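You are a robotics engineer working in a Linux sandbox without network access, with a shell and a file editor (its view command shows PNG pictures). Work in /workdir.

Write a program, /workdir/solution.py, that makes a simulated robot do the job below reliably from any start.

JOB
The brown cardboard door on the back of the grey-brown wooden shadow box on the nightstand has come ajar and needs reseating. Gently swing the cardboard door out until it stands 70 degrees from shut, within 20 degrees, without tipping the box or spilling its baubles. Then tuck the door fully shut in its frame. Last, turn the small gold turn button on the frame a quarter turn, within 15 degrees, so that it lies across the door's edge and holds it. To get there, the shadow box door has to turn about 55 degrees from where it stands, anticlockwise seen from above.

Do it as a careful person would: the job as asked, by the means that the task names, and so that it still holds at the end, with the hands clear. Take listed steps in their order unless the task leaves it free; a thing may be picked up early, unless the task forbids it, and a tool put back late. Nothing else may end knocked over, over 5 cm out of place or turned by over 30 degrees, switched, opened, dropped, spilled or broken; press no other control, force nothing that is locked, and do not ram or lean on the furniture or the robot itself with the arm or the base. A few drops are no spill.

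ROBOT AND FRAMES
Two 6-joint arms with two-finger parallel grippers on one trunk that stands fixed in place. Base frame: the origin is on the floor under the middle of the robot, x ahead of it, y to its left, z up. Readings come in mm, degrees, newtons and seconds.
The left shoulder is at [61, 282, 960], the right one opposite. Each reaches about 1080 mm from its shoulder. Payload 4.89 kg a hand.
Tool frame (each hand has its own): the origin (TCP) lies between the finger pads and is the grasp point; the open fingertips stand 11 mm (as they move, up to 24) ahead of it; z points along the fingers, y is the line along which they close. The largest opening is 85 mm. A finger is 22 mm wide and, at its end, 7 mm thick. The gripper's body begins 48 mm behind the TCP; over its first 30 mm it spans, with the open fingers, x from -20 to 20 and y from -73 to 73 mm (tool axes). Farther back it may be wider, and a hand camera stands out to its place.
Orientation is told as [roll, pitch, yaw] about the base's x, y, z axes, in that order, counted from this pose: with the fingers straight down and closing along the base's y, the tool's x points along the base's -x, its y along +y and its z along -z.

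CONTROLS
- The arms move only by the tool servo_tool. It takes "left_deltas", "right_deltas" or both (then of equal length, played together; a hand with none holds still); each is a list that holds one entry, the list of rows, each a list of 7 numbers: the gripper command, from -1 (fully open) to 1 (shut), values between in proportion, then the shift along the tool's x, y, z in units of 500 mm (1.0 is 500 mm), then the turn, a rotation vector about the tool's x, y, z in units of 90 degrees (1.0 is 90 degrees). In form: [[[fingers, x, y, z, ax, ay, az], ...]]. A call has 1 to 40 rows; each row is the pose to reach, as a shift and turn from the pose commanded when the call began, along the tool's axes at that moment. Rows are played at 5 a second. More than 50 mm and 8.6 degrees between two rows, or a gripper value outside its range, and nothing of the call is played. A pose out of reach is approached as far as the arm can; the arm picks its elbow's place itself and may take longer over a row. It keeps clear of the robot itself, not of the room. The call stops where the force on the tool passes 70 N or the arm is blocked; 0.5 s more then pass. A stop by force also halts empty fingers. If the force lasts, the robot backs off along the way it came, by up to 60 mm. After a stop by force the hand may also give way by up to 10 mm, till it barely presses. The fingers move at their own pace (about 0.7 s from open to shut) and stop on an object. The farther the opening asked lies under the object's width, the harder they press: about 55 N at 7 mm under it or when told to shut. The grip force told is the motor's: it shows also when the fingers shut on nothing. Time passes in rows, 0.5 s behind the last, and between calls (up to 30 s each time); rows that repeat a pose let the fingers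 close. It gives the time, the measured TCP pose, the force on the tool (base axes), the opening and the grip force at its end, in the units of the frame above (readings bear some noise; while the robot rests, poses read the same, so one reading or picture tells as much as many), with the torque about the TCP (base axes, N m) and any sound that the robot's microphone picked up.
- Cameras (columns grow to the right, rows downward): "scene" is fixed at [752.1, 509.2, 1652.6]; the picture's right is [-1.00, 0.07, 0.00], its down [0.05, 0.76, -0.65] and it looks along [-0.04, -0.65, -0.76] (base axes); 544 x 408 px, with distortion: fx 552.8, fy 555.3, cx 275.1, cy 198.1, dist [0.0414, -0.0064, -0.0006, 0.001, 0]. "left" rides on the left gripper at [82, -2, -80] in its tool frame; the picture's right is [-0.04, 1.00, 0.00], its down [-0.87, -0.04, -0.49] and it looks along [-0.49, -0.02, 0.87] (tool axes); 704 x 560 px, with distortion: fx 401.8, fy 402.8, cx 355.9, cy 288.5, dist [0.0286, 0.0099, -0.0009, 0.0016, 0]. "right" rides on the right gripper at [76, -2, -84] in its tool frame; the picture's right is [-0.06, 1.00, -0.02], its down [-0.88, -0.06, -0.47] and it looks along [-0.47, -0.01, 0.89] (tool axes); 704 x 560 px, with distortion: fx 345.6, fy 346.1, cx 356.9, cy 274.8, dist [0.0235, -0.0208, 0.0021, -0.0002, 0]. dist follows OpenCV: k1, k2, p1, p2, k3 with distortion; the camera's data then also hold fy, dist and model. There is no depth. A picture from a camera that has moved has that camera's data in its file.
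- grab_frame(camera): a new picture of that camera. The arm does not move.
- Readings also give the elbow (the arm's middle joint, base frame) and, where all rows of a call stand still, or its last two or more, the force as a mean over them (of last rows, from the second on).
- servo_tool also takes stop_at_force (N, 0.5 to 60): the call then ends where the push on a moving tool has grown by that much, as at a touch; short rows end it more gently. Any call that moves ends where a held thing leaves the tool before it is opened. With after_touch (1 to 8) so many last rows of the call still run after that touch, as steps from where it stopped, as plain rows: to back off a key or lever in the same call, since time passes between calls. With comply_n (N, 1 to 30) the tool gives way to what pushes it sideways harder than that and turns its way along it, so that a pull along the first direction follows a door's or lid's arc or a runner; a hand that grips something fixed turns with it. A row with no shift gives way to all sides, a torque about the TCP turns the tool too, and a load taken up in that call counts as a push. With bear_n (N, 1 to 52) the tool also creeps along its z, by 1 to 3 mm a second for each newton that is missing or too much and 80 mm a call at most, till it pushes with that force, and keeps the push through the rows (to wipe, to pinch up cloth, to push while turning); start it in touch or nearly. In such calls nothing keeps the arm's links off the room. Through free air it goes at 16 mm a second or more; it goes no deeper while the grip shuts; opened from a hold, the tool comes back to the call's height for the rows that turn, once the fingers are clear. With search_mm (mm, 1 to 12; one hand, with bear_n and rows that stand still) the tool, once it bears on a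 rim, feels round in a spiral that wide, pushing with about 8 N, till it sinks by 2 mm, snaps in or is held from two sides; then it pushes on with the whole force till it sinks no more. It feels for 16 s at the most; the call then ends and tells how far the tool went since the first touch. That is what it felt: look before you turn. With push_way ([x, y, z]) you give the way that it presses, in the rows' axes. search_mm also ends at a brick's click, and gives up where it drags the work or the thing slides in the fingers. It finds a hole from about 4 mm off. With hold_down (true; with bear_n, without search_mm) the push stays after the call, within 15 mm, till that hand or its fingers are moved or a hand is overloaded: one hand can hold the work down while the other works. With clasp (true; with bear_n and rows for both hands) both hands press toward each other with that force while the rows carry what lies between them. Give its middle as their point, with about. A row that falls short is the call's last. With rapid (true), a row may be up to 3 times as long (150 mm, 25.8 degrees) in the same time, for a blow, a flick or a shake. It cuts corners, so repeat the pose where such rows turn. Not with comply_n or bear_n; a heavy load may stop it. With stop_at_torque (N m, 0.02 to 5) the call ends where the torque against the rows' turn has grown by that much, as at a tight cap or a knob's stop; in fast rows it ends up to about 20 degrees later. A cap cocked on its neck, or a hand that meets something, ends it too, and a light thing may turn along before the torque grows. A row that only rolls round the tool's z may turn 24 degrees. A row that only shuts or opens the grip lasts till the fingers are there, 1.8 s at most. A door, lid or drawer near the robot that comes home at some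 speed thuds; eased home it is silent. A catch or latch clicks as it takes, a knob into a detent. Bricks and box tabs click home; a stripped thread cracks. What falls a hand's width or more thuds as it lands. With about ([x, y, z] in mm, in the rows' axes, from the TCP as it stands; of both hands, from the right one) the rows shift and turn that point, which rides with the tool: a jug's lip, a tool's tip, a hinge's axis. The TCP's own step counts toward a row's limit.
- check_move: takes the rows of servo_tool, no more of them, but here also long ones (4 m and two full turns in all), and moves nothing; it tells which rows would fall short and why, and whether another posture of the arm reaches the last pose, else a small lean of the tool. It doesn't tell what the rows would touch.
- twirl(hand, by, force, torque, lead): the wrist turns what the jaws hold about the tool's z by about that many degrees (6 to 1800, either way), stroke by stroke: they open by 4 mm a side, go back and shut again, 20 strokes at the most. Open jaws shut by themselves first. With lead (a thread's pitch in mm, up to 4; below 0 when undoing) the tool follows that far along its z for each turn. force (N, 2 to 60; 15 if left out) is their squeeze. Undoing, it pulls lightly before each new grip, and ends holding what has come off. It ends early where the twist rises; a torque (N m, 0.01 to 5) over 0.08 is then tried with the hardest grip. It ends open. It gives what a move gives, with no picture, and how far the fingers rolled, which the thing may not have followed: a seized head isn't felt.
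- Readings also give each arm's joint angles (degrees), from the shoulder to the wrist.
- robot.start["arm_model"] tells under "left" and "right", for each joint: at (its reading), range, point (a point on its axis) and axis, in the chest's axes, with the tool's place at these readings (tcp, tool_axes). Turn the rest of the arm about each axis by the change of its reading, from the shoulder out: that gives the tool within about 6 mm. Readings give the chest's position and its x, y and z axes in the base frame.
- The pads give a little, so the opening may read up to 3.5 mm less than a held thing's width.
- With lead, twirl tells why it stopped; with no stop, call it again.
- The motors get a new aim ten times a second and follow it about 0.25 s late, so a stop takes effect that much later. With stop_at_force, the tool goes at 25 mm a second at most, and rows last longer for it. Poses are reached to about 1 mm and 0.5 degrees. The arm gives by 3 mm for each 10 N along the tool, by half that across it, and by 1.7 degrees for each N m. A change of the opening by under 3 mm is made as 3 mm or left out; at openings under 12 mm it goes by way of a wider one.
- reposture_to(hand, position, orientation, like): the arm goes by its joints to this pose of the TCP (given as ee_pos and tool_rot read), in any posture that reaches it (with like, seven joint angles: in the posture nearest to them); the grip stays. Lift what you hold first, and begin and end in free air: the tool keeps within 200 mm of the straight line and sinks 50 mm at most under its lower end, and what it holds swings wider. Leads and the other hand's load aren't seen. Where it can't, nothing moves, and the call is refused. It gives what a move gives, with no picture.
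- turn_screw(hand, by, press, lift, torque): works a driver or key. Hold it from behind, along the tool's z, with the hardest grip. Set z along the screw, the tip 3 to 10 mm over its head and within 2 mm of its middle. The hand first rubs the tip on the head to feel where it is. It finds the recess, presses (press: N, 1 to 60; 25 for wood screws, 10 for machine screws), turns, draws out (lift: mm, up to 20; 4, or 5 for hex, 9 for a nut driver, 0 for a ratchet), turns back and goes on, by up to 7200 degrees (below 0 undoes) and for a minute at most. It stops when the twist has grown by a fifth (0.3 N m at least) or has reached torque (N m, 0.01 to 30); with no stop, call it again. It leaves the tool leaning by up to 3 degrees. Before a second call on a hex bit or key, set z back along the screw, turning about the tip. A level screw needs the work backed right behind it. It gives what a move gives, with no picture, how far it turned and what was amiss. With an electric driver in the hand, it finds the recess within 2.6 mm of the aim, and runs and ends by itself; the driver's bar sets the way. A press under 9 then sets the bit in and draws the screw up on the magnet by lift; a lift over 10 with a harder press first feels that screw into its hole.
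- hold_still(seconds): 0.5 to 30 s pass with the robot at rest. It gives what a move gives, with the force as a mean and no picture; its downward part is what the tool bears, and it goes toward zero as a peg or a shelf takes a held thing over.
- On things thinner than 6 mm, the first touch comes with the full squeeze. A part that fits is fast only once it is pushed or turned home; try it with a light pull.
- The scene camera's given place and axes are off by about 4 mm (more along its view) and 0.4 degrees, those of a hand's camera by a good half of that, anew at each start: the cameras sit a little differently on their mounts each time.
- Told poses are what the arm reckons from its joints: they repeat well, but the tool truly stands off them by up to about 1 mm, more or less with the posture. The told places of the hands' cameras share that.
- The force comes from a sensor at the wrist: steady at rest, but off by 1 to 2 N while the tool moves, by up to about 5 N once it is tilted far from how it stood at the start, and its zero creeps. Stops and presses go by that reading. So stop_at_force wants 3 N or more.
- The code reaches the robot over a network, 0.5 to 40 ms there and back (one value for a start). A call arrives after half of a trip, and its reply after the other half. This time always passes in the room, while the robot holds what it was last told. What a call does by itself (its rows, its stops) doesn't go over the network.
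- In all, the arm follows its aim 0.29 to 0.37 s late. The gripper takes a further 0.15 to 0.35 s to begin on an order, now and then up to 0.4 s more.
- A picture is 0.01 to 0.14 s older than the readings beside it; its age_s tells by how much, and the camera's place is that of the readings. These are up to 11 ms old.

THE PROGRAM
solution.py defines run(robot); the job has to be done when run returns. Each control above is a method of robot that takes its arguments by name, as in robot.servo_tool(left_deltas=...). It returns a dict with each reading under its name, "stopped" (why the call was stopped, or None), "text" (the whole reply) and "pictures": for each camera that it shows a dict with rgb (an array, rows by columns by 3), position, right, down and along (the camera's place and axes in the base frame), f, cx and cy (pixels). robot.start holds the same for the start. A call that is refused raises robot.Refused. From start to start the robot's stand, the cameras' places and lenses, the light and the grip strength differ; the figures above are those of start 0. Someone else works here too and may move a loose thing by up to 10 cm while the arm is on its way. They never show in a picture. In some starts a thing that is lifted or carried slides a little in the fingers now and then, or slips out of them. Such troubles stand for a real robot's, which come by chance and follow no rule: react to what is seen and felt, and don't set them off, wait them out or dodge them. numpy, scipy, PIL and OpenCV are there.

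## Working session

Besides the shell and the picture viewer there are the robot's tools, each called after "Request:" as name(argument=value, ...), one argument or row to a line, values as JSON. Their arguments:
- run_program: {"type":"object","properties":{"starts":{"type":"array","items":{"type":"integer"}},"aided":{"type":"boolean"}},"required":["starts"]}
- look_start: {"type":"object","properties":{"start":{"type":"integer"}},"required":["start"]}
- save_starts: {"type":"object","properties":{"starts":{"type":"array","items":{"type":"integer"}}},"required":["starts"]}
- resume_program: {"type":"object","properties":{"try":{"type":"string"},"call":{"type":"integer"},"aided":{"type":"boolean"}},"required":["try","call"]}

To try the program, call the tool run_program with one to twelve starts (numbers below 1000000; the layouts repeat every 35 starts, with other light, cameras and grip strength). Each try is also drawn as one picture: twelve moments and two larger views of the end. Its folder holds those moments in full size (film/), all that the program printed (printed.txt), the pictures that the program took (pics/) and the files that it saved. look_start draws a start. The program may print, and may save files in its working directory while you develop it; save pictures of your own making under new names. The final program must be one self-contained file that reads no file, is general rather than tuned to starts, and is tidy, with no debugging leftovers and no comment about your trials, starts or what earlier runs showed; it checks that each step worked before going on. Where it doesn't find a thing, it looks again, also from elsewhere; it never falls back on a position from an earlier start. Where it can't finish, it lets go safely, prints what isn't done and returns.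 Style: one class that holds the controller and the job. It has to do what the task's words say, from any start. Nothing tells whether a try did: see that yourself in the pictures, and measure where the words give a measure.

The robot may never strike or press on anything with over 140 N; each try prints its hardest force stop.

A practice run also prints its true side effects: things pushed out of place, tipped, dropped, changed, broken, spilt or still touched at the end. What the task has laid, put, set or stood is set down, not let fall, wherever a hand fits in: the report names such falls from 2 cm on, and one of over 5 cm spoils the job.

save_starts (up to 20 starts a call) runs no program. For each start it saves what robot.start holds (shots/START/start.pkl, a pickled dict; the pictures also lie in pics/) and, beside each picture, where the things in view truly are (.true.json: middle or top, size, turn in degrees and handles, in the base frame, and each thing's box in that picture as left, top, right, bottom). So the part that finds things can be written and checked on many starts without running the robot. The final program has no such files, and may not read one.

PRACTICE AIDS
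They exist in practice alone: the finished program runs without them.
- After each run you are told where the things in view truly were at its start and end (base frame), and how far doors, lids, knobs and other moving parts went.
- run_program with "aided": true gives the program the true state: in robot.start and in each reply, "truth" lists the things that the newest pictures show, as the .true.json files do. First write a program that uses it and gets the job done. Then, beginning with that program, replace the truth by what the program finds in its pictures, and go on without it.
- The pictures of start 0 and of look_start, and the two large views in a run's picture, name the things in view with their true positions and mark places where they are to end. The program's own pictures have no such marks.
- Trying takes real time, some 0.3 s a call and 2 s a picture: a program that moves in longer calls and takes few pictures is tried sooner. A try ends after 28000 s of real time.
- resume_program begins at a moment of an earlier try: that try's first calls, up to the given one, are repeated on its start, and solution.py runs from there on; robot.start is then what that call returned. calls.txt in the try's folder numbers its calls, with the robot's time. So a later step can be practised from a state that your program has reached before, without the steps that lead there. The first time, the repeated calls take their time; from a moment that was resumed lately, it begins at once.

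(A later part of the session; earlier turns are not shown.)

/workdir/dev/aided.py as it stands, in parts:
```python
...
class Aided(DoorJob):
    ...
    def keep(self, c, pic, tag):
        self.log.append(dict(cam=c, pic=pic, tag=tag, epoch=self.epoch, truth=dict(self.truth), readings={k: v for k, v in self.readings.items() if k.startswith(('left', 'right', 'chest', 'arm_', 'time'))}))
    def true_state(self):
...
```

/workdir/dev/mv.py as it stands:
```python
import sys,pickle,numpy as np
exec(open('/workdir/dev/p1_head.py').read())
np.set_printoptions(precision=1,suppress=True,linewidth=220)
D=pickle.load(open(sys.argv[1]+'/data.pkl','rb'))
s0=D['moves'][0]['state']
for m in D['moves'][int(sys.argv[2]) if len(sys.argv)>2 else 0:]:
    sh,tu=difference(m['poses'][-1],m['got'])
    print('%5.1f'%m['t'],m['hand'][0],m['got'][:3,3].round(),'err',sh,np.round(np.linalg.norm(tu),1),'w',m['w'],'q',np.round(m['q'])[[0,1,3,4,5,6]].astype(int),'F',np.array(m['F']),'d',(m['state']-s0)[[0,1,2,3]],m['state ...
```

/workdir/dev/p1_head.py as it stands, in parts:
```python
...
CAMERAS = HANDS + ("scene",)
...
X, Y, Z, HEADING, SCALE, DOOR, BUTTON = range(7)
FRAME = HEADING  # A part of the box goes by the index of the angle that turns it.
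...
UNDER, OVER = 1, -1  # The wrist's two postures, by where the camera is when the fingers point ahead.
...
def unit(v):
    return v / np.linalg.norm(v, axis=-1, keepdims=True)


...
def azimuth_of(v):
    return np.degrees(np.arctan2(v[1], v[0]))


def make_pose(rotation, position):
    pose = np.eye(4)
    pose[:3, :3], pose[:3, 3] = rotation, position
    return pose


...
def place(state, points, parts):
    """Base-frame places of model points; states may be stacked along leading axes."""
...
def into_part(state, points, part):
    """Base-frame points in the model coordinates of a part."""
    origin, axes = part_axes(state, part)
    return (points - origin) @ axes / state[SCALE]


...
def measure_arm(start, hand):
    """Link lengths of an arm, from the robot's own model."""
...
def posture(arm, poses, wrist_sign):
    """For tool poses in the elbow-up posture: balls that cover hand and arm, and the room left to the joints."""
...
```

View /workdir/pics/m.png

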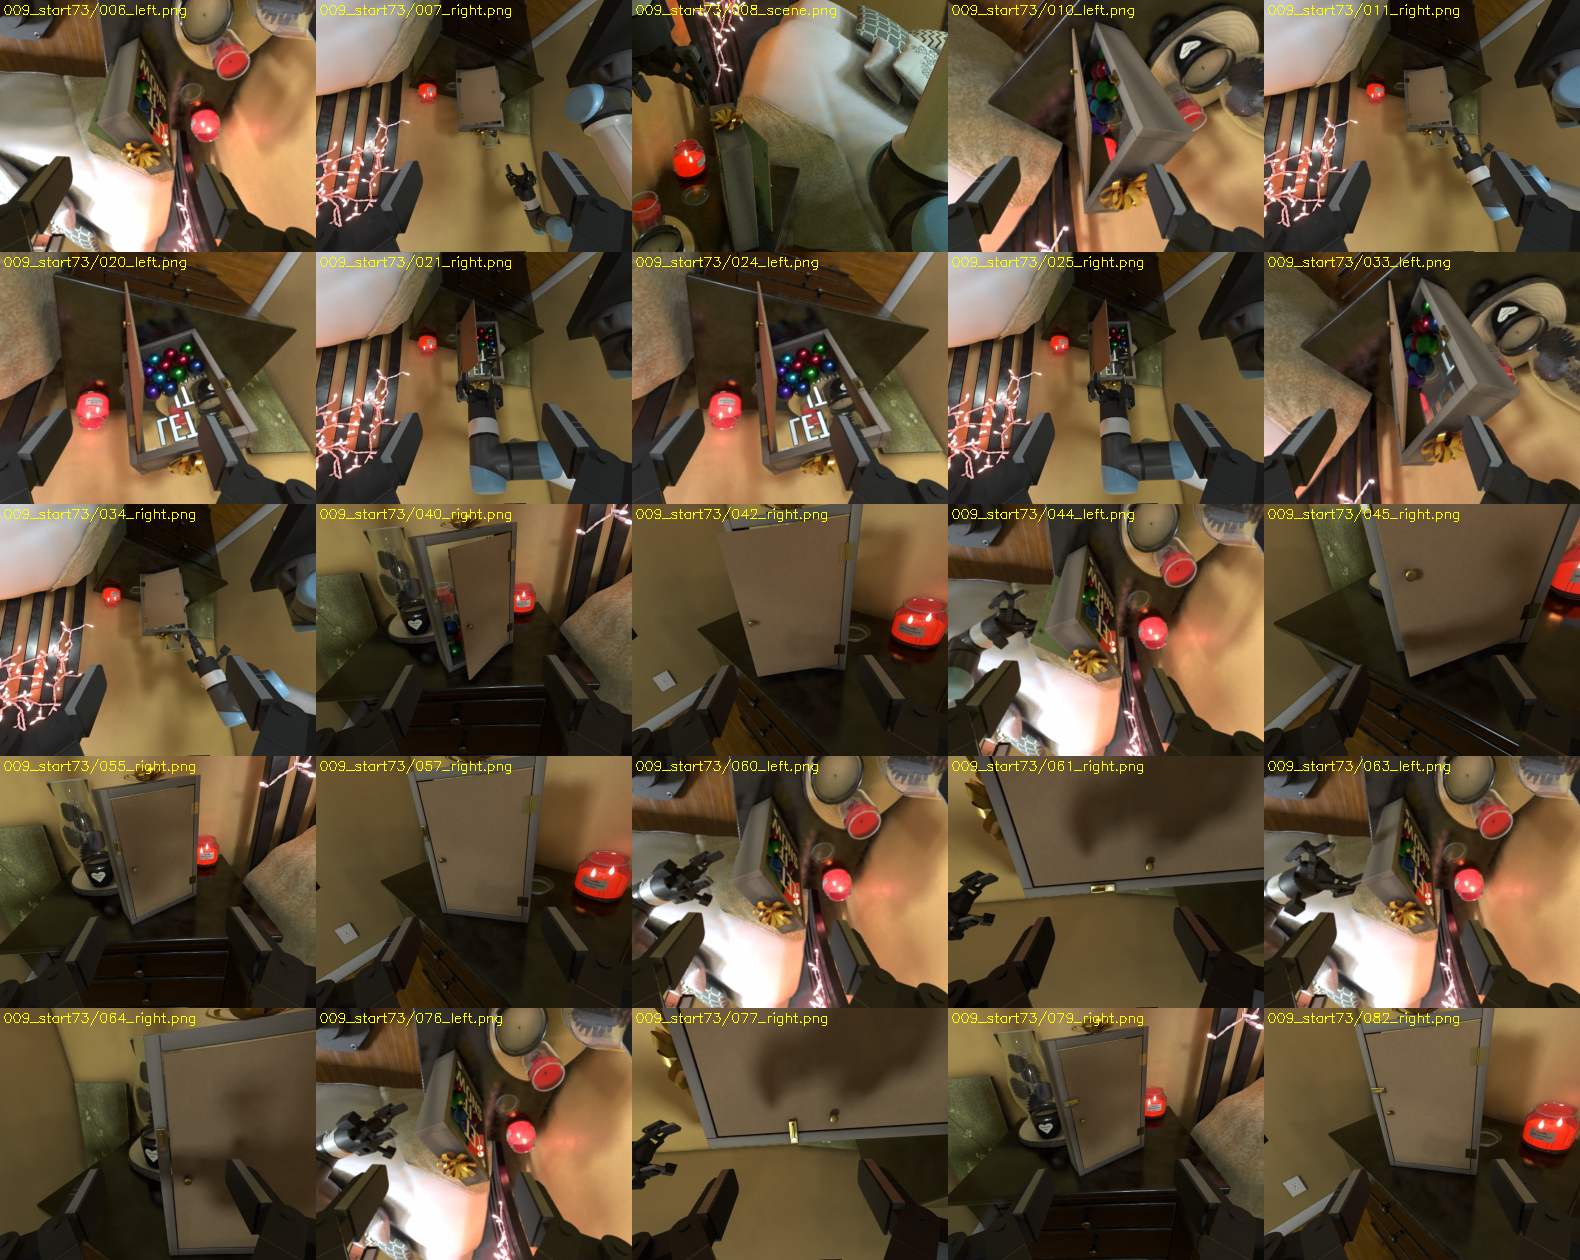

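Request:
run_program(
  starts=[70,71,72,76,81,83,87,89,90,92,93,97],
  aided=true,
)

```text
start 70: the program ran to its end; ended at 132 s after 65 calls; force stops 0; side effects: none; picture: runs/010_start70/film.png
truly, at the start (base frame, mm): shadow box door middle [858.0, -28.0, 875.0], turned to 15.0 degrees (shut 0.0, open 120.0); shadow box turn button middle [896.0, 71.0, 932.0], turned to 90.0 degrees (shut 0.0, open 90.0)
truly, at the end (base frame, mm): shadow box door middle [882.0, -29.0, 875.0], turned to 0.0 degrees (shut 0.0, open 120.0); shadow box turn button middle [895.0, 61.0, 922.0], turned to 2.0 degrees (shut 0.0, open 90.0); bauble middle [898.0, -108.0, 829.0], turned -174.0 degrees; shadow box middle [913.0, -36.0, 875.0], turned 78.0 degrees; bauble middle [899.0, -106.0, 754.0], turned 10.0 degrees; gift bow middle [912.0, -37.0, 1047.0], turned 78.0 degrees; red jar candle middle [1069.0, -205.0, 766.0], turned -126.0 degrees; top nightstand drawer middle [939.0, 51.0, 578.0], slid to 0.0 (shut 0.0, open 298.0); glass candle lid middle [1103.0, -73.0, 729.0], turned -144.0 degrees; black jar candle middle [1025.0, 188.0, 788.0], turned -52.0 degrees
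truly, parts that move: shadow box door turns from 0 (shut) to 120 (open) degrees: 15 at the start, 0 to 70.5 on the way, 0 at the end; shadow box turn button turns from 0 (shut) to 90 (open) degrees: 90 at the start, 2 to 90 on the way, 2 at the end; top nightstand drawer slides from 0 (shut) to 298 (open) mm: 0 at the start, 0 to 0 on the way, 0 at the end
left [  0.    1.    0.   -0.6   0.  -15.  -88. ]

start 71: the program ran to its end; ended at 131 s after 65 calls; force stops 0; side effects: none; picture: runs/010_start71/film.png
truly, at the start (base frame, mm): shadow box door middle [780.0, 98.0, 823.0], turned to 15.0 degrees (shut 0.0, open 120.0); shadow box turn button middle [862.0, 151.0, 876.0], turned to 90.0 degrees (shut 0.0, open 90.0); gift bow middle [815.0, 62.0, 982.0], turned 42.0 degrees; bauble middle [783.0, 30.0, 814.0], turned -160.0 degrees; bauble middle [766.0, 16.0, 780.0], turned 149.0 degrees; bauble middle [812.0, 57.0, 818.0], turned 140.0 degrees; shadow box middle [816.0, 62.0, 823.0], turned 42.0 degrees; bauble middle [800.0, 46.0, 782.0], turned -131.0 degrees
truly, at the end (base frame, mm): shadow box door middle [797.0, 82.0, 823.0], turned to 0.0 degrees (shut 0.0, open 120.0); shadow box turn button middle [856.0, 143.0, 866.0], turned to 1.9 degrees (shut 0.0, open 90.0); bauble middle [766.0, 15.0, 780.0], turned 149.0 degrees; gift bow middle [815.0, 60.0, 982.0], turned 42.0 degrees; shadow box middle [816.0, 61.0, 823.0], turned 42.0 degrees; bauble middle [833.0, 75.0, 784.0], turned -138.0 degrees; bauble middle [867.0, 106.0, 779.0], turned -9.0 degrees; black jar candle middle [901.0, 285.0, 741.0], turned -67.0 degrees
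truly, parts that move: shadow box door turns from 0 (shut) to 120 (open) degrees: 15 at the start, 0 to 69.9 on the way, 0 at the end; shadow box turn button turns from 0 (shut) to 90 (open) degrees: 90 at the start, 1.9 to 90 on the way, 1.9 at the end; top nightstand drawer slides from 0 (shut) to 277 (open) mm: 0 at the start, 0 to 0 on the way, 0 at the end
left [  0.   -1.    0.   -0.2   0.  -15.  -88.1]

start 72: the program ran to its end; ended at 136 s after 65 calls; force stops 0; side effects: cushion is still touched; picture: runs/010_start72/film.png
truly, at the start (base frame, mm): shadow box door middle [966.0, 12.0, 877.0], turned to 15.0 degrees (shut 0.0, open 120.0); shadow box turn button middle [934.0, 111.0, 933.0], turned to 90.0 degrees (shut 0.0, open 90.0); gift bow middle [1013.0, 38.0, 1045.0], turned 117.0 degrees
truly, at the end (base frame, mm): shadow box door middle [986.0, 26.0, 877.0], turned to 0.0 degrees (shut 0.0, open 120.0); shadow box turn button middle [940.0, 103.0, 923.0], turned to 2.1 degrees (shut 0.0, open 90.0); bauble middle [1046.0, -24.0, 831.0], turned -137.0 degrees; shadow box middle [1013.0, 40.0, 877.0], turned 117.0 degrees; gift bow middle [1013.0, 39.0, 1045.0], turned 117.0 degrees; glass candle lid middle [1167.0, -45.0, 733.0], turned -90.0 degrees; red jar candle middle [1194.0, -177.0, 770.0], turned -61.0 degrees; top nightstand drawer middle [1051.0, 103.0, 581.0], slid to 0.0 (shut 0.0, open 299.0); striped jar candle middle [1159.0, 210.0, 808.0], turned -126.0 degrees
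truly, parts that move: shadow box door turns from 0 (shut) to 120 (open) degrees: 15 at the start, 0 to 69.9 on the way, 0 at the end; shadow box turn button turns from 0 (shut) to 90 (open) degrees: 90 at the start, 2.1 to 90 on the way, 2.1 at the end; top nightstand drawer slides from 0 (shut) to 299 (open) mm: 0 at the start, 0 to 0 on the way, 0 at the end
right [ -1.    1.    0.   -0.7  -0.  -15.  -87.9]

start 76: the program ran to its end; ended at 133 s after 65 calls; force stops 0; side effects: none; picture: runs/010_start76/film.png
truly, at the start (base frame, mm): shadow box door middle [597.0, 105.0, 913.0], turned to 15.0 degrees (shut 0.0, open 120.0); shadow box turn button middle [518.0, 179.0, 972.0], turned to 90.0 degrees (shut 0.0, open 90.0); gift bow middle [627.0, 153.0, 1089.0], turned 147.0 degrees; pine cone middle [480.0, 489.0, 982.0], turned -13.0 degrees; pine cone middle [513.0, 505.0, 932.0], turned -7.0 degrees; shadow box middle [626.0, 154.0, 913.0], turned 147.0 degrees; bauble middle [564.0, 196.0, 865.0], turned 96.0 degrees; glass vase middle [508.0, 492.0, 921.0], turned -12.0 degrees; bauble middle [669.0, 127.0, 904.0], turned -56.0 degrees; bauble middle [647.0, 141.0, 868.0], turned -27.0 degrees; black jar candle middle [582.0, 362.0, 823.0], turned 2.0 degrees; bauble middle [690.0, 113.0, 867.0], turned -107.0 degrees; striped jar candle middle [671.0, 432.0, 840.0], turned -20.0 degrees; bauble middle [565.0, 195.0, 789.0], turned -32.0 degrees; bauble middle [668.0, 128.0, 829.0], turned -118.0 degrees
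truly, at the end (base frame, mm): shadow box door middle [609.0, 128.0, 913.0], turned to 0.0 degrees (shut 0.0, open 120.0); shadow box turn button middle [527.0, 175.0, 961.0], turned to 1.9 degrees (shut 0.0, open 90.0); bauble middle [669.0, 127.0, 903.0], turned -56.0 degrees; bauble middle [632.0, 152.0, 908.0], turned -117.0 degrees; shadow box middle [627.0, 154.0, 913.0], turned 146.0 degrees; bauble middle [647.0, 142.0, 868.0], turned -27.0 degrees; bauble middle [690.0, 114.0, 866.0], turned -106.0 degrees; gift bow middle [627.0, 154.0, 1089.0], turned 146.0 degrees; bauble middle [607.0, 169.0, 871.0], turned -33.0 degrees; bauble middle [668.0, 128.0, 829.0], turned -115.0 degrees; bauble middle [628.0, 155.0, 829.0], turned -61.0 degrees; bauble middle [565.0, 197.0, 865.0], turned 96.0 degrees; bauble middle [587.0, 182.0, 828.0], turned 132.0 degrees; bauble middle [648.0, 141.0, 789.0], turned -134.0 degrees; bauble middle [607.0, 168.0, 789.0], turned 58.0 degrees; bauble middle [565.0, 196.0, 789.0], turned -34.0 degrees
truly, parts that move: shadow box door turns from 0 (shut) to 120 (open) degrees: 15 at the start, 0 to 70 on the way, 0 at the end; shadow box turn button turns from 0 (shut) to 90 (open) degrees: 90 at the start, 1.9 to 90 on the way, 1.9 at the end
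right [  0.    1.    0.    0.    0.  -15.  -88.1]

start 81: the program ran to its end; ended at 131 s after 65 calls; force stops 0; side effects: none; picture: runs/010_start81/film.png
truly, at the start (base frame, mm): shadow box door middle [907.0, -130.0, 904.0], turned to 15.0 degrees (shut 0.0, open 120.0); shadow box turn button middle [992.0, -61.0, 962.0], turned to 90.0 degrees (shut 0.0, open 90.0); gift bow middle [950.0, -166.0, 1080.0], turned 49.0 degrees
truly, at the end (base frame, mm): shadow box door middle [928.0, -145.0, 904.0], turned to 0.0 degrees (shut 0.0, open 120.0); shadow box turn button middle [986.0, -70.0, 952.0], turned to 1.7 degrees (shut 0.0, open 90.0); bauble middle [902.0, -223.0, 856.0], turned 156.0 degrees; shadow box middle [952.0, -166.0, 904.0], turned 48.0 degrees; gift bow middle [951.0, -167.0, 1080.0], turned 48.0 degrees
truly, parts that move: shadow box door turns from 0 (shut) to 120 (open) degrees: 15 at the start, 0 to 70.2 on the way, 0 at the end; shadow box turn button turns from 0 (shut) to 90 (open) degrees: 90 at the start, 1.7 to 90 on the way, 1.7 at the end
left [  1.    0.    0.   -0.2  -0.  -15.  -88.3]

start 83: the program ran to its end; ended at 94 s after 47 calls; force stops 0; side effects: none; picture: runs/010_start83/film.png
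truly, at the start (base frame, mm): shadow box door middle [933.0, -21.0, 878.0], turned to 15.0 degrees (shut 0.0, open 120.0); shadow box turn button middle [908.0, 82.0, 935.0], turned to 90.0 degrees (shut 0.0, open 90.0)
truly, at the end (base frame, mm): shadow box door middle [955.0, -8.0, 878.0], turned to 0.0 degrees (shut 0.0, open 120.0); shadow box turn button middle [910.0, 83.0, 935.0], turned to 90.0 degrees (shut 0.0, open 90.0); shadow box middle [984.0, 3.0, 878.0], turned 113.0 degrees; gift bow middle [984.0, 2.0, 1049.0], turned 113.0 degrees; striped jar candle middle [1094.0, 171.0, 808.0], turned -135.0 degrees; glass candle lid middle [1145.0, -33.0, 732.0], turned -131.0 degrees; top nightstand drawer middle [1020.0, 68.0, 581.0], slid to 0.0 (shut 0.0, open 299.0); red jar candle middle [1156.0, -185.0, 769.0], turned -52.0 degrees; black jar candle middle [1064.0, 280.0, 791.0], turned -113.0 degrees
truly, parts that move: shadow box door turns from 0 (shut) to 120 (open) degrees: 15 at the start, 0 to 70.2 on the way, 0 at the end; shadow box turn button turns from 0 (shut) to 90 (open) degrees: 90 at the start, 90 to 90 on the way, 90 at the end; top nightstand drawer slides from 0 (shut) to 299 (open) mm: 0 at the start, 0 to 0 on the way, 0 at the end; middle nightstand drawer slides from 0 (shut) to 299 (open) mm: 0 at the start, 0 to 0 on the way, 0 at the end
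STOP it fell short
FAIL the left hand was stopped: it fell short
left [  0.    0.    0.   -0.7   0.  -15.    0. ]

start 87: the program ran to its end; ended at 134 s after 65 calls; force stops 0; side effects: none; picture: runs/010_start87/film.png
truly, at the start (base frame, mm): shadow box door middle [585.0, 100.0, 892.0], turned to 15.0 degrees (shut 0.0, open 120.0); shadow box turn button middle [550.0, 200.0, 950.0], turned to 90.0 degrees (shut 0.0, open 90.0); pine cone middle [541.0, 553.0, 984.0], turned -57.0 degrees; pine cone middle [580.0, 539.0, 929.0], turned -52.0 degrees; gift bow middle [633.0, 128.0, 1065.0], turned 119.0 degrees; glass vase middle [565.0, 534.0, 918.0], turned -58.0 degrees; pine cone middle [583.0, 502.0, 868.0], turned -47.0 degrees; bauble middle [657.0, 86.0, 883.0], turned -84.0 degrees; bauble middle [636.0, 123.0, 887.0], turned -144.0 degrees; shadow box middle [632.0, 129.0, 892.0], turned 119.0 degrees; bauble middle [669.0, 65.0, 846.0], turned -135.0 degrees; bauble middle [645.0, 108.0, 847.0], turned -55.0 degrees; bauble middle [622.0, 149.0, 851.0], turned -61.0 degrees; bauble middle [656.0, 87.0, 810.0], turned -145.0 degrees; striped jar candle middle [635.0, 370.0, 821.0], turned -66.0 degrees; black jar candle middle [516.0, 383.0, 804.0], turned -44.0 degrees
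truly, at the end (base frame, mm): shadow box door middle [605.0, 114.0, 892.0], turned to 0.0 degrees (shut 0.0, open 120.0); shadow box turn button middle [556.0, 192.0, 939.0], turned to 1.7 degrees (shut 0.0, open 90.0); bauble middle [668.0, 64.0, 846.0], turned -134.0 degrees; shadow box middle [633.0, 129.0, 892.0], turned 118.0 degrees; gift bow middle [633.0, 128.0, 1065.0], turned 118.0 degrees; glass vase middle [565.0, 534.0, 918.0], turned -58.0 degrees; glass candle lid middle [799.0, 157.0, 745.0], turned -13.0 degrees; striped jar candle middle [635.0, 370.0, 821.0], turned -66.0 degrees; black jar candle middle [516.0, 383.0, 804.0], turned -44.0 degrees
truly, parts that move: shadow box door turns from 0 (shut) to 120 (open) degrees: 15 at the start, 0 to 70 on the way, 0 at the end; shadow box turn button turns from 0 (shut) to 90 (open) degrees: 90 at the start, 1.7 to 90 on the way, 1.7 at the end
right [ -1.    0.    0.   -0.7  -0.  -15.  -88.3]

start 89: the program ran to its end; ended at 137 s after 65 calls; force stops 0; side effects: none; picture: runs/010_start89/film.png
truly, at the start (base frame, mm): shadow box door middle [829.0, -152.0, 912.0], turned to 15.0 degrees (shut 0.0, open 120.0); shadow box turn button middle [810.0, -44.0, 971.0], turned to 90.0 degrees (shut 0.0, open 90.0); gift bow middle [882.0, -131.0, 1090.0], turned 110.0 degrees
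truly, at the end (base frame, mm): shadow box door middle [852.0, -140.0, 912.0], turned to 0.0 degrees (shut 0.0, open 120.0); shadow box turn button middle [814.0, -53.0, 961.0], turned to 1.6 degrees (shut 0.0, open 90.0); shadow box middle [882.0, -129.0, 912.0], turned 109.0 degrees; bauble middle [909.0, -200.0, 865.0], turned -143.0 degrees; gift bow middle [883.0, -130.0, 1090.0], turned 109.0 degrees; red jar candle middle [1071.0, -337.0, 799.0], turned -146.0 degrees; glass candle lid middle [1068.0, -175.0, 761.0], turned -104.0 degrees; black jar candle middle [1001.0, 36.0, 822.0], turned -68.0 degrees; striped jar candle middle [1097.0, -20.0, 839.0], turned -90.0 degrees; top nightstand drawer middle [916.0, -65.0, 604.0], slid to 0.0 (shut 0.0, open 309.0)
truly, parts that move: shadow box door turns from 0 (shut) to 120 (open) degrees: 15 at the start, 0 to 69.8 on the way, 0 at the end; shadow box turn button turns from 0 (shut) to 90 (open) degrees: 90 at the start, 1.6 to 90 on the way, 1.6 at the end; top nightstand drawer slides from 0 (shut) to 309 (open) mm: 0 at the start, 0 to 0 on the way, 0 at the end
right [  0.    1.    0.   -0.4   0.  -15.  -88.4]

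start 90: the program ran to its end; ended at 134 s after 65 calls; force stops 0; side effects: none; picture: runs/010_start90/film.png
truly, at the start (base frame, mm): shadow box door middle [559.0, 115.0, 929.0], turned to 15.0 degrees (shut 0.0, open 120.0); shadow box turn button middle [493.0, 204.0, 988.0], turned to 90.0 degrees (shut 0.0, open 90.0); pine cone middle [552.0, 560.0, 1008.0], turned -61.0 degrees; pine cone middle [588.0, 544.0, 954.0], turned -56.0 degrees; glass vase middle [573.0, 540.0, 944.0], turned -61.0 degrees; gift bow middle [598.0, 158.0, 1109.0], turned 136.0 degrees; black jar candle middle [523.0, 390.0, 837.0], turned -47.0 degrees; bauble middle [635.0, 123.0, 919.0], turned -67.0 degrees; bauble middle [603.0, 155.0, 924.0], turned -127.0 degrees; shadow box middle [597.0, 159.0, 929.0], turned 136.0 degrees; striped jar candle middle [640.0, 370.0, 855.0], turned -69.0 degrees; bauble middle [653.0, 106.0, 881.0], turned -118.0 degrees; bauble middle [616.0, 142.0, 882.0], turned -38.0 degrees; wood slice middle [587.0, 436.0, 776.0], turned -61.0 degrees; bauble middle [580.0, 176.0, 885.0], turned -44.0 degrees; bauble middle [634.0, 125.0, 843.0], turned -128.0 degrees
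truly, at the end (base frame, mm): shadow box door middle [574.0, 136.0, 929.0], turned to 0.0 degrees (shut 0.0, open 120.0); shadow box turn button middle [501.0, 197.0, 978.0], turned to 2.0 degrees (shut 0.0, open 90.0); bauble middle [635.0, 124.0, 918.0], turned -67.0 degrees; bauble middle [602.0, 155.0, 923.0], turned -128.0 degrees; shadow box middle [597.0, 159.0, 929.0], turned 136.0 degrees; bauble middle [653.0, 106.0, 881.0], turned -116.0 degrees; bauble middle [616.0, 142.0, 882.0], turned -38.0 degrees; gift bow middle [597.0, 158.0, 1109.0], turned 136.0 degrees; bauble middle [580.0, 177.0, 885.0], turned -44.0 degrees; bauble middle [633.0, 125.0, 843.0], turned -125.0 degrees; bauble middle [598.0, 159.0, 842.0], turned -72.0 degrees; bauble middle [562.0, 194.0, 842.0], turned 121.0 degrees; bauble middle [580.0, 176.0, 802.0], turned 49.0 degrees; glass candle lid middle [749.0, 211.0, 776.0], turned -64.0 degrees; glass vase middle [573.0, 540.0, 944.0], turned -61.0 degrees; striped jar candle middle [640.0, 370.0, 855.0], turned -69.0 degrees
truly, parts that move: shadow box door turns from 0 (shut) to 120 (open) degrees: 15 at the start, 0 to 69.9 on the way, 0 at the end; shadow box turn button turns from 0 (shut) to 90 (open) degrees: 90 at the start, 2 to 90 on the way, 2 at the end; top nightstand drawer slides from 0 (shut) to 313 (open) mm: 0 at the start, 0 to 0 on the way, 0 at the end
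right [ -1.    0.    0.   -0.4  -0.  -15.  -88. ]

start 92: the program ran to its end; ended at 133 s after 65 calls; force stops 0; side effects: none; picture: runs/010_start92/film.png
truly, at the start (base frame, mm): shadow box door middle [595.0, -18.0, 829.0], turned to 15.0 degrees (shut 0.0, open 120.0); shadow box turn button middle [563.0, 76.0, 883.0], turned to 90.0 degrees (shut 0.0, open 90.0); gift bow middle [640.0, 8.0, 990.0], turned 118.0 degrees; bauble middle [662.0, -32.0, 820.0], turned -84.0 degrees; pine cone middle [832.0, 298.0, 861.0], turned -85.0 degrees; bauble middle [643.0, 4.0, 825.0], turned -145.0 degrees; bauble middle [673.0, -51.0, 787.0], turned -135.0 degrees; shadow box middle [639.0, 9.0, 829.0], turned 118.0 degrees; glass vase middle [818.0, 301.0, 851.0], turned -91.0 degrees; bauble middle [651.0, -11.0, 788.0], turned -56.0 degrees; bauble middle [661.0, -30.0, 753.0], turned -146.0 degrees; bauble middle [630.0, 28.0, 791.0], turned -61.0 degrees; black jar candle middle [719.0, 214.0, 748.0], turned -77.0 degrees; bauble middle [608.0, 69.0, 785.0], turned 68.0 degrees; bauble middle [641.0, 8.0, 752.0], turned -89.0 degrees; bauble middle [672.0, -50.0, 716.0], turned 51.0 degrees
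truly, at the end (base frame, mm): shadow box door middle [615.0, -6.0, 829.0], turned to 0.0 degrees (shut 0.0, open 120.0); shadow box turn button middle [569.0, 67.0, 873.0], turned to 1.7 degrees (shut 0.0, open 90.0); shadow box middle [640.0, 8.0, 829.0], turned 118.0 degrees; bauble middle [673.0, -52.0, 786.0], turned -134.0 degrees; gift bow middle [641.0, 7.0, 990.0], turned 118.0 degrees; bauble middle [673.0, -51.0, 716.0], turned 50.0 degrees; glass candle lid middle [781.0, -7.0, 693.0], turned -69.0 degrees; red jar candle middle [866.0, -119.0, 727.0], turned -84.0 degrees; pine cone middle [810.0, 328.0, 911.0], turned -91.0 degrees; striped jar candle middle [795.0, 151.0, 763.0], turned -99.0 degrees; black jar candle middle [719.0, 214.0, 748.0], turned -77.0 degrees; top nightstand drawer middle [668.0, 78.0, 551.0], slid to 0.0 (shut 0.0, open 279.0); pine cone middle [832.0, 298.0, 861.0], turned -85.0 degrees
truly, parts that move: shadow box door turns from 0 (shut) to 120 (open) degrees: 15 at the start, 0 to 69.6 on the way, 0 at the end; shadow box turn button turns from 0 (shut) to 90 (open) degrees: 90 at the start, 1.7 to 90 on the way, 1.7 at the end; top nightstand drawer slides from 0 (shut) to 279 (open) mm: 0 at the start, 0 to 0 on the way, 0 at the end
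right [  1.   -1.    0.   -0.2   0.  -15.  -88.3]

start 93: the program ran to its end; ended at 92 s after 47 calls; force stops 0; side effects: none; picture: runs/010_start93/film.png
truly, at the start (base frame, mm): shadow box door middle [555.0, 123.0, 905.0], turned to 15.0 degrees (shut 0.0, open 120.0); shadow box turn button middle [549.0, 231.0, 964.0], turned to 90.0 degrees (shut 0.0, open 90.0); pine cone middle [588.0, 557.0, 977.0], turned -99.0 degrees; pine cone middle [606.0, 524.0, 926.0], turned -93.0 degrees; glass vase middle [592.0, 529.0, 916.0], turned -98.0 degrees; pine cone middle [574.0, 571.0, 897.0], turned 37.0 degrees; pine cone middle [586.0, 496.0, 870.0], turned -87.0 degrees; gift bow middle [610.0, 137.0, 1080.0], turned 103.0 degrees; pine cone middle [595.0, 542.0, 824.0], turned -91.0 degrees; striped jar candle middle [546.0, 371.0, 831.0], turned -106.0 degrees; black jar candle middle [474.0, 450.0, 814.0], turned -84.0 degrees; wood slice middle [545.0, 448.0, 756.0], turned -98.0 degrees; shadow box middle [609.0, 138.0, 905.0], turned 103.0 degrees
truly, at the end (base frame, mm): shadow box door middle [579.0, 132.0, 905.0], turned to 0.0 degrees (shut 0.0, open 120.0); shadow box turn button middle [550.0, 232.0, 964.0], turned to 90.0 degrees (shut 0.0, open 90.0); shadow box middle [610.0, 138.0, 905.0], turned 103.0 degrees; gift bow middle [610.0, 137.0, 1080.0], turned 103.0 degrees; striped jar candle middle [546.0, 371.0, 831.0], turned -106.0 degrees; black jar candle middle [474.0, 450.0, 814.0], turned -84.0 degrees; wood slice middle [545.0, 448.0, 756.0], turned -98.0 degrees; glass candle lid middle [758.0, 216.0, 756.0], turned -18.0 degrees; top nightstand drawer middle [577.0, 217.0, 601.0], slid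 to 0.0 (shut 0.0, open 306.0); glass vase middle [592.0, 529.0, 916.0], turned -98.0 degrees; pine cone middle [588.0, 557.0, 977.0], turned -99.0 degrees
truly, parts that move: shadow box door turns from 0 (shut) to 120 (open) degrees: 15 at the start, 0 to 70.3 on the way, 0 at the end; shadow box turn button turns from 0 (shut) to 90 (open) degrees: 90 at the start, 90 to 90 on the way, 90 at the end; top nightstand drawer slides from 0 (shut) to 306 (open) mm: 0 at the start, 0 to 0 on the way, 0 at the end; middle nightstand drawer slides from 0 (shut) to 306 (open) mm: 0 at the start, 0 to 0 on the way, 0 at the end
STOP it fell short
FAIL the left hand was stopped: it fell short
left [  0.    0.    0.   -0.3   0.  -15.    0. ]

start 97: the program ran to its end; ended at 132 s after 65 calls; force stops 0; side effects: none; picture: runs/010_start97/film.png
truly, at the start (base frame, mm): shadow box door middle [582.0, -32.0, 828.0], turned to 15.0 degrees (shut 0.0, open 120.0); shadow box turn button middle [611.0, 63.0, 881.0], turned to 90.0 degrees (shut 0.0, open 90.0); gift bow middle [633.0, -37.0, 987.0], turned 83.0 degrees; bauble middle [628.0, -82.0, 819.0], turned -120.0 degrees; shadow box middle [633.0, -36.0, 828.0], turned 83.0 degrees; bauble middle [633.0, -42.0, 823.0], turned 180.0 degrees; bauble middle [625.0, -104.0, 785.0], turned -171.0 degrees; bauble middle [631.0, -58.0, 786.0], turned -91.0 degrees; bauble middle [643.0, 32.0, 783.0], turned 32.0 degrees; bauble middle [637.0, -15.0, 789.0], turned -97.0 degrees; bauble middle [628.0, -80.0, 751.0], turned 178.0 degrees; black jar candle middle [759.0, 160.0, 745.0], turned -86.0 degrees; bauble middle [634.0, -37.0, 750.0], turned -124.0 degrees; bauble middle [640.0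, 7.0, 750.0], turned 68.0 degrees; glass vase middle [878.0, 236.0, 830.0], turned -100.0 degrees; bauble middle [643.0, 31.0, 714.0], turned -96.0 degrees
truly, at the end (base frame, mm): shadow box door middle [604.0, -31.0, 828.0], turned to 0.0 degrees (shut 0.0, open 120.0); shadow box turn button middle [610.0, 54.0, 871.0], turned to 2.1 degrees (shut 0.0, open 90.0); shadow box middle [633.0, -35.0, 828.0], turned 82.0 degrees; gift bow middle [633.0, -36.0, 987.0], turned 83.0 degrees; black jar candle middle [759.0, 160.0, 745.0], turned -86.0 degrees; glass candle lid middle [804.0, -84.0, 691.0], turned -89.0 degrees; top nightstand drawer middle [669.0, 29.0, 548.0], slid to 0.0 (shut 0.0, open 281.0); striped jar candle middle [826.0, 78.0, 761.0], turned -108.0 degrees; red jar candle middle [810.0, -210.0, 726.0], turned -89.0 degrees
truly, parts that move: shadow box door turns from 0 (shut) to 120 (open) degrees: 15 at the start, 0 to 69.8 on the way, 0 at the end; shadow box turn button turns from 0 (shut) to 90 (open) degrees: 90 at the start, 2.1 to 90 on the way, 2.1 at the end; top nightstand drawer slides from 0 (shut) to 281 (open) mm: 0 at the start, 0 to 0 on the way, 0 at the end
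left [  0.    1.    0.    0.    0.  -15.  -87.9]
```

```bash
cd /workdir; python3 dev/mv.py runs/010_start83 22 | cut -c1-170; python3 dev/mv.py runs/010_start93 22| cut -c1-170;  python3 dev/mv.py runs/010_start72 16 | cut -c1-170 | sed -n '1,3p;9,11p;21,23p'; python3 - <<'E'
import pickle
for r in (83,93):
    D=pickle.load(open(f'/workdir/runs/010_start{r}/data.pkl','rb'))
    print([l for l in D['moves'][-1]['text'].split('\n') if not l.startswith(('left_','right_','chest','time','truth'))][:3].__repr__()[:600])
E
```

```text
 82.1 l [902.  37. 818.] err [0.3 0.2 0.5] 0.3 w 0.0 q [  28   81   18  -10 -139   15] F [ 0.7 -1.  -0.7] d [ 0.   0.   0.  -0.7] [ 0. 90.] 
 84.1 l [847.  13. 830.] err [ 0.6 -0.1 -0.2] 0.3 w 0.0 q [  31   73   34   -4 -143   17] F [ 1.  -0.7 -0.4] d [ 0.   0.   0.  -0.7] [ 0. 90.] 
 86.6 l [687.  23. 951.] err [ 0.5 -1.1  0.1] 0.2 w 0.0 q [  29   32   97   32 -112    2] F [ 0.4 -1.5 -0.8] d [ 0.   0.   0.  -0.7] [ 0. 90.] 
 89.2 l [687.  23. 951.] err [ 0. -0.  0.] 0.0 w 84.8 q [  29   32   97   32 -112    2] F [ 0.2 -1.4 -0.8] d [ 0.   0.   0.  -0.7] [ 0. 90.] 
 91.6 l [758. -92. 925.] err [-0.1  0.4  0.2] 0.2 w 84.8 q [  42   69   31   -4 -154   13] F [ 0.5 -0.4 -1.1] d [ 0.   0.   0.  -0.7] [ 0. 90.] 
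 93.6 l [792. -36. 925.] err [ 49.6  -0.5 -68.2] 50.7 w 84.8 q [  37   63   44   10 -151  -33] F [ 0.9 -1.4 -0.6] d [ 0.   0.   0.  -0.7] [ 0. 90.] it fell short
 80.8 l [534. 187. 843.] err [-0.2  0.1 -0.3] 0.5 w 0.0 q [  29   28  125   48 -130   10] F [ 1.4 -0.6  1.2] d [ 0.   0.   0.  -0.3] [ 0. 90.] 
 82.8 l [477. 174. 855.] err [-0.   0.1 -0.2] 0.5 w 0.0 q [  36   24  128   46 -137   13] F [ 1.6 -0.8  1.5] d [ 0.   0.   0.  -0.3] [ 0. 90.] 
 85.0 l [425. 178. 926.] err [-0.4  0.1 -0.4] 0.5 w 0.0 q [ 14  -3 151  53 -87  -1] F [ 3.2 -0.3  1.6] d [ 0.   0.   0.  -0.3] [ 0. 90.] 
 87.8 l [425. 178. 926.] err [ 0. -0.  0.] 0.0 w 85.0 q [ 14  -3 151  53 -87  -1] F [ 3.1 -0.2  1.4] d [ 0.   0.   0.  -0.3] [ 0. 90.] 
 90.1 l [ 388.   89. 1006.] err [ 0.2 -0.6 -0.4] 0.4 w 85.0 q [  54   15  107  -12 -149   40] F [ 0.9 -0.3  1.2] d [ 0.   0.   0.  -0.3] [ 0. 90.] 
 92.4 l [432. 147. 978.] err [ 42.1 -24.8 -47.9] 43.0 w 85.0 q [  46   13  120   21 -152  -30] F [ 0.6 -1.   1.2] d [ 0.   0.   0.  -0.3] [ 0. 90.] it fell short
 60.9 r [ 556. -404. 1234.] err [-0.1  2.7 -0.2] 0.5 w 84.7 q [-36 -18 105  97  45 -76] F [1.6 0.8 1. ] d [0. 0. 0. 0.] [20.7 90. ] 
 67.8 r [717.  35. 948.] err [-1.2  1.2  0.3] 0.3 w 84.7 q [  36   43   78   22 -128    5] F [2.3 0.7 2.6] d [0. 0. 0. 0.] [20.7 90. ] 
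 70.9 r [ 900. -110.  900.] err [ 1.6  0.5 -0.1] 0.5 w 84.7 q [ -2  59  54  11 -31 -10] F [ 1.7 -0.6  3.1] d [0. 0. 0. 0.] [20.7 90. ] 
 90.2 r [717.  36. 949.] err [0.2 0.  0.1] 0.1 w 0.0 q [  36   42   78   23 -128    5] F [3.4 0.4 2.2] d [ 0.   0.   0.  -0.7] [ 0. 90.] 
 92.8 r [718.  36. 949.] err [ 0.  -0.   0.1] 0.0 w 85.1 q [  36   42   78   23 -128    5] F [3.3 0.4 2.1] d [ 0.   0.   0.  -0.7] [ 0. 90.] 
 95.9 r [ 899. -109.  897.] err [-1.5  0.1 -0.1] 0.4 w 85.1 q [ -2  59  55  13 -32  -9] F [ 2.3 -0.2  3.1] d [ 0.   0.   0.  -0.7] [ 0. 90.] 
132.5 r [718.  42. 950.] err [ 0.4 -0.5  0.1] 0.2 w 85.1 q [  36   43   77   22 -130    5] F [3.5 1.2 2.6] d [-1.   1.   0.  -0.7] [0.  2.1] 
135.6 r [ 897. -107.  897.] err [-1.3 -0.5 -0.3] 0.3 w 85.1 q [ -2  59  56  13 -32  -9] F [ 1.8 -0.3  3.3] d [-1.   1.   0.  -0.7] [0.  2.1] 
["left hand out of reach, approached as far as the arm can: row 6 (row 6: the arm would meet the robot's body; short by 4.0 mm and 2.0 degrees)", "left joints allow a turn about the tool's z of: [0.0, -120.0]"]
["left hand out of reach, approached as far as the arm can: row 8 (row 8: the arm would meet the robot's body; short by 6.0 mm and 4.0 degrees)", "left joints allow a turn about the tool's z of: [0.0, -110.0]"]
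```

View /workdir/runs/010_start72/film.png

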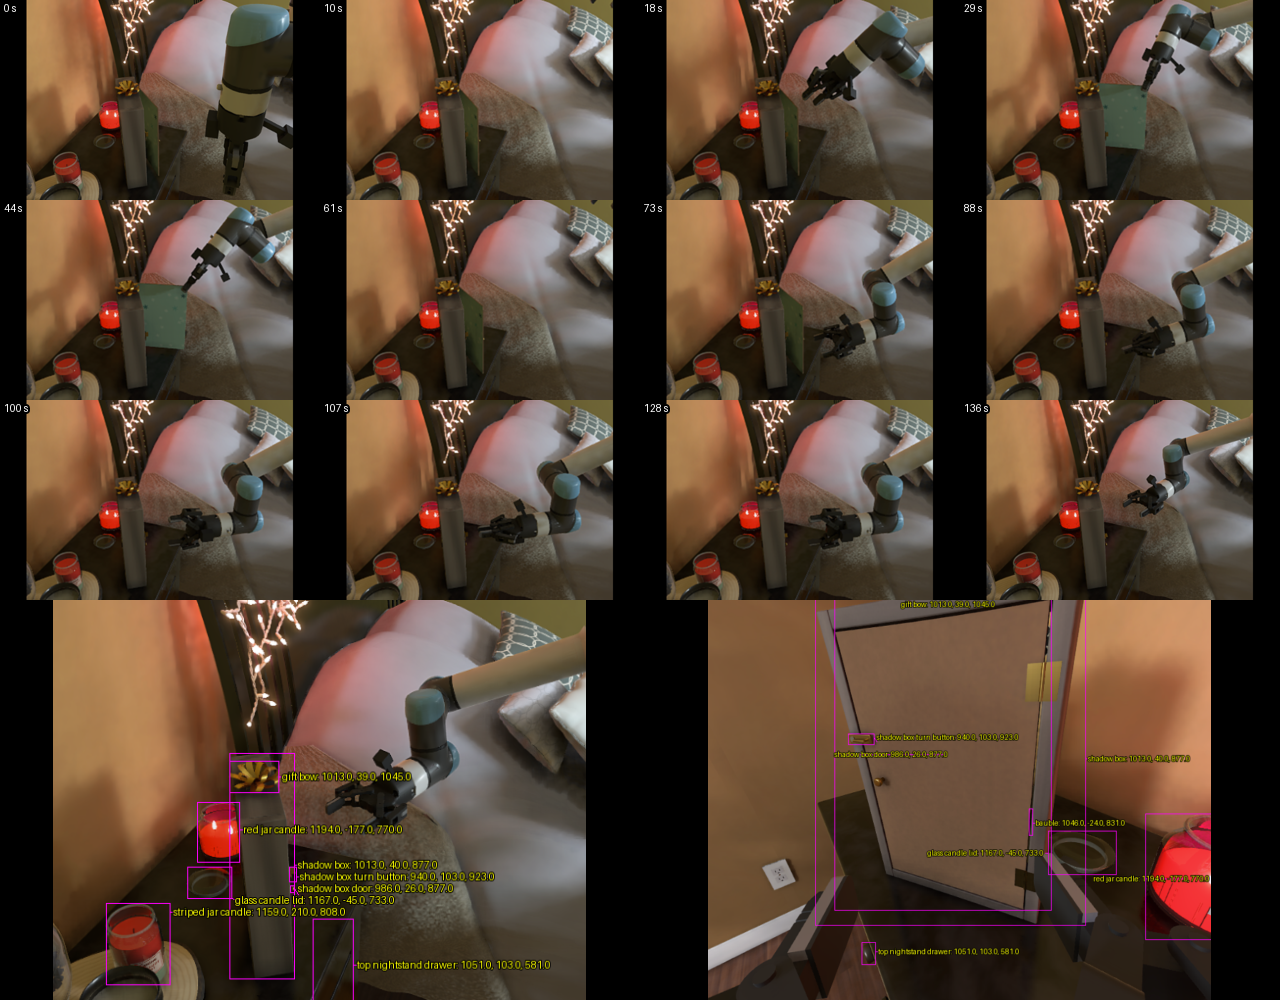

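```bash
cd /workdir; cat > dev/clut.py <<'E'
import sys,json,pickle,glob,collections
exec(open('/workdir/dev/p1_head.py').read())
np.set_printoptions(precision=0, suppress=True, linewidth=200)
def true_state(T):
    d, b = T['shadow box door'], T['shadow box turn button']
    v = np.array(b['pivot']) - d['pivot']
    return np.array([*d['pivot'], azimuth_of(v) - 0.3, np.hypot(*v[:2]) / 194.7, d['now'], b['now']])
A=collections.defaultdict(list)
for i in range(35):
    L=[]
    for c in CAMERAS: L+=json.load(open(f'/workdir/shots/{i}/pics/000_{c}.true.json'))['things']
    st=true_state({t['name']:t for t in L})
    for t in L:
        m=t.get('middle') or t.get('top') or t.get('centre')
        A[t['name']].append([*into_part(st,np.array(m),FRAME),*(np.array(t.get('size',[0,0,0]))/st[SCALE])])
for f in glob.glob('/workdir/runs/01*/data.pkl'):
    D=pickle.load(open(f,'rb')); st=true_state(D['truth'])
    for t in D['truth'].values():
        m=t.get('middle') or t.get('top') or t.get('centre')
        A[t['name']].append([*into_part(st,np.array(m),FRAME),*(np.array(t.get('size',[0,0,0]))/st[SCALE])])
for k,v in A.items():
    v=np.array(v); print(k,len(v),v[:,:3].min(0),v[:,:3].max(0),'size',np.median(v[:,3:],0))
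E
python3 -c "
import json;print(json.load(open('/workdir/shots/2/pics/000_scene.true.json'))['things'][:2])"; python3 dev/clut.py
```

```text
[{'name': 'shadow box door', 'centre': [966.0, 12.0, 877.0], 'handles': [[908.0, 60.0, 877.0]], 'moves': 'turns', 'axis': [0.0, 0.0, 1.0], 'pivot': [1026.0, -57.0, 877.0], 'now': 15.0, 'shut_open': [0.0, 120.0], 'box': [88, 170, 156, 358]}, {'name': 'shadow box turn button', 'centre': [934.0, 111.0, 933.0], 'moves': 'turns', 'axis': [-0.89, -0.46, 0.0], 'pivot': [937.0, 112.0, 922.0], 'now': 90.0, 'shut_open': [0.0, 90.0], 'box': [109, 266, 119, 287]}]
shadow box door 117 [89. -2.  0.] [93. 23.  0.] size [0. 0. 0.]
shadow box turn button 117 [183.   3.  46.] [195.   5.  58.] size [0. 0. 0.]
gift bow 108 [ 91. -34. 170.] [ 93. -32. 173.] size [93. 77. 27.]
bauble 546 [  19.  -35. -122.] [166. -33.  -4.] size [45. 45. 45.]
shadow box 102 [ 92. -34.   0.] [ 93. -32.   0.] size [218.  68. 316.]
black jar candle 69 [ 204. -254.  -90.] [419.  91. -86.] size [107. 107.  91.]
glass vase 60 [ 203. -400.    2.] [488. 102.  27.] size [148. 148. 294.]
striped jar candle 31 [  92. -284.  -72.] [361. -22. -70.] size [ 78.  78. 125.]
wood slice 24 [ 159. -304. -147.] [ 400.   48. -145.] size [329. 272.  24.]
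pine cone 29 [ 269. -360.  -24.] [496.  13.  86.] size [63. 64. 63.]
glass candle lid 11 [ -55. -226. -147.] [ 189. -134. -145.] size [89. 89. 24.]
red jar candle 11 [-188. -274. -109.] [  23.  -98. -108.] size [109. 109.  98.]
top nightstand drawer 8 [ 133.  -97. -302.] [ 183.   21. -296.] size [0. 0. 0.]
middle nightstand drawer 2 [ 141.  -87. -451.] [ 172.  -14. -449.] size [0. 0. 0.]
```

```bash
cd /workdir; cat > dev/cloud.py <<'E'
import sys,pickle
exec(open('/workdir/dev/p1_head.py').read())
import matplotlib; matplotlib.use('Agg'); import matplotlib.pyplot as plt
def rays(pic,uv):
    K=np.array([[pic['f'],0,pic['cx']],[0,pic['fy'],pic['cy']],[0,0,1]])
    n=cv2.undistortPoints(uv[:,None].astype(np.float64),K,np.array(pic['dist']))[:,0]
    return unit(np.c_[n,np.ones(len(n))]@np.array([pic['right'],pic['down'],pic['along']]))
fig,ax=plt.subplots(1,len(sys.argv)-1,figsize=(16,8))
for k,r in enumerate(sys.argv[1:]):
    D=pickle.load(open(r+'/data.pkl','rb')); sift=cv2.SIFT_create(contrastThreshold=0.01); V=[]
    for l in D['log'][:18]:
        kp,de=sift.detectAndCompute(cv2.cvtColor(np.asarray(l['pic']['rgb']),cv2.COLOR_RGB2GRAY),None)
        V.append((np.array(l['pic']['position']),rays(l['pic'],np.array([p.pt for p in kp])),de))
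    P=[]
    for (o1,r1,d1),(o2,r2,d2) in itertools.combinations(V,2):
        if np.linalg.norm(o1-o2)<80: continue
        for m,n in cv2.BFMatcher().knnMatch(d1,d2,k=2):
            if m.distance>0.85*n.distance: continue
            a,b=r1[m.queryIdx],r2[m.trainIdx]
            t=np.linalg.lstsq(np.c_[a,-b],o2-o1,rcond=None)[0]
            if t.min()>180 and np.linalg.norm(o1+t[0]*a-o2-t[1]*b)<5 and a@b<0.99: P.append(o1+t[0]*a)
    P=np.array(P); st=D['moves'][0]['state']; s=st[SCALE]
    P=P[np.argsort(P[:,2])]
    c=ax[k].scatter(P[:,0],P[:,1],c=(P[:,2]-st[2])/s,s=9,vmin=-250,vmax=150,cmap='jet')
    o=place(st,[[0,0,0],[200,0,0]],FRAME); ax[k].plot(o[:,0],o[:,1],'k')
    m=D['moves'][-1]; b=posture(measure_arm(D['log'][0]['readings'],m['hand']),m['got'][None],OVER)[0][0]
    ax[k].plot(b[:,0],b[:,1],'kx'); print(((b[:,2]-b[:,3]-st[2])/s).round())
    ax[k].set_xlim(0,1500); ax[k].set_ylim(-1000,600); ax[k].set_aspect(1); ax[k].grid()
plt.colorbar(c); plt.tight_layout(); plt.savefig('/workdir/pics/m.png',dpi=75)
E
python3 dev/cloud.py runs/010_start72 runs/010_start89 2>&1 | tail -3
```

```text
    import matplotlib; matplotlib.use('Agg'); import matplotlib.pyplot as plt
    ^^^^^^^^^^^^^^^^^
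ModuleNotFoundError: No module named 'matplotlib'
```

```bash
cd /workdir; python3 - <<'E'
s=open('dev/cloud.py').read()
s=s.replace("import matplotlib; matplotlib.use('Agg'); import matplotlib.pyplot as plt\n","").replace("fig,ax=plt.subplots(1,len(sys.argv)-1,figsize=(16,8))","ims=[]")
s=s[:s.index("    c=ax[k].scatter")]+'''    im=np.full((800,750,3),255,np.uint8); px=lambda p:(int(p[0]/2),int((600-p[1])/2))
    im[::100]=200; im[:,::100]=200
    for p in P:
        h=(p[2]-st[2])/s; col=cv2.applyColorMap(np.uint8([[np.clip((h+250)/400*255,0,255)]]),cv2.COLORMAP_JET)[0,0]
        cv2.circle(im,px(p),3,tuple(map(int,col)),-1)
    for i,h in enumerate(range(-250,151,50)): cv2.putText(im,str(h),(5,20+20*i),0,0.6,tuple(map(int,cv2.applyColorMap(np.uint8([[(h+250)/400*255]]),cv2.COLORMAP_JET)[0,0])),2)
    o=place(st,[[0,0,0],[200,0,0]],FRAME); cv2.line(im,px(o[0]),px(o[1]),0,2)
    m=D['moves'][-1]; b=posture(measure_arm(D['log'][0]['readings'],m['hand']),m['got'][None],OVER)[0][0]
    for q in b: cv2.circle(im,px(q),int(q[3]/2),0,1)
    print(((b[:,2]-b[:,3]-st[2])/s).round()); ims.append(im)
cv2.imwrite('/workdir/pics/m.png',np.hstack(ims))
'''
open('dev/cloud.py','w').write(s)
E
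python3 dev/cloud.py runs/010_start72 runs/010_start89 2>&1 | tail -6
```

```text
[  1.  -8.  -5.  -5.  78. -11. -50.  -6.  -1.  -6.  90.  90.  90.  97.
 124. 152. 179. 206. 234. 261. 247. 209. 172. 134.  97.  59.  22.]
[ 39.  38.  51.  52. 131.  57.  27.  73.  89.  96. 163. 163. 163. 170.
 198. 226. 253. 281. 309. 336. 323. 267. 211. 155.  99.  43. -13.]
```

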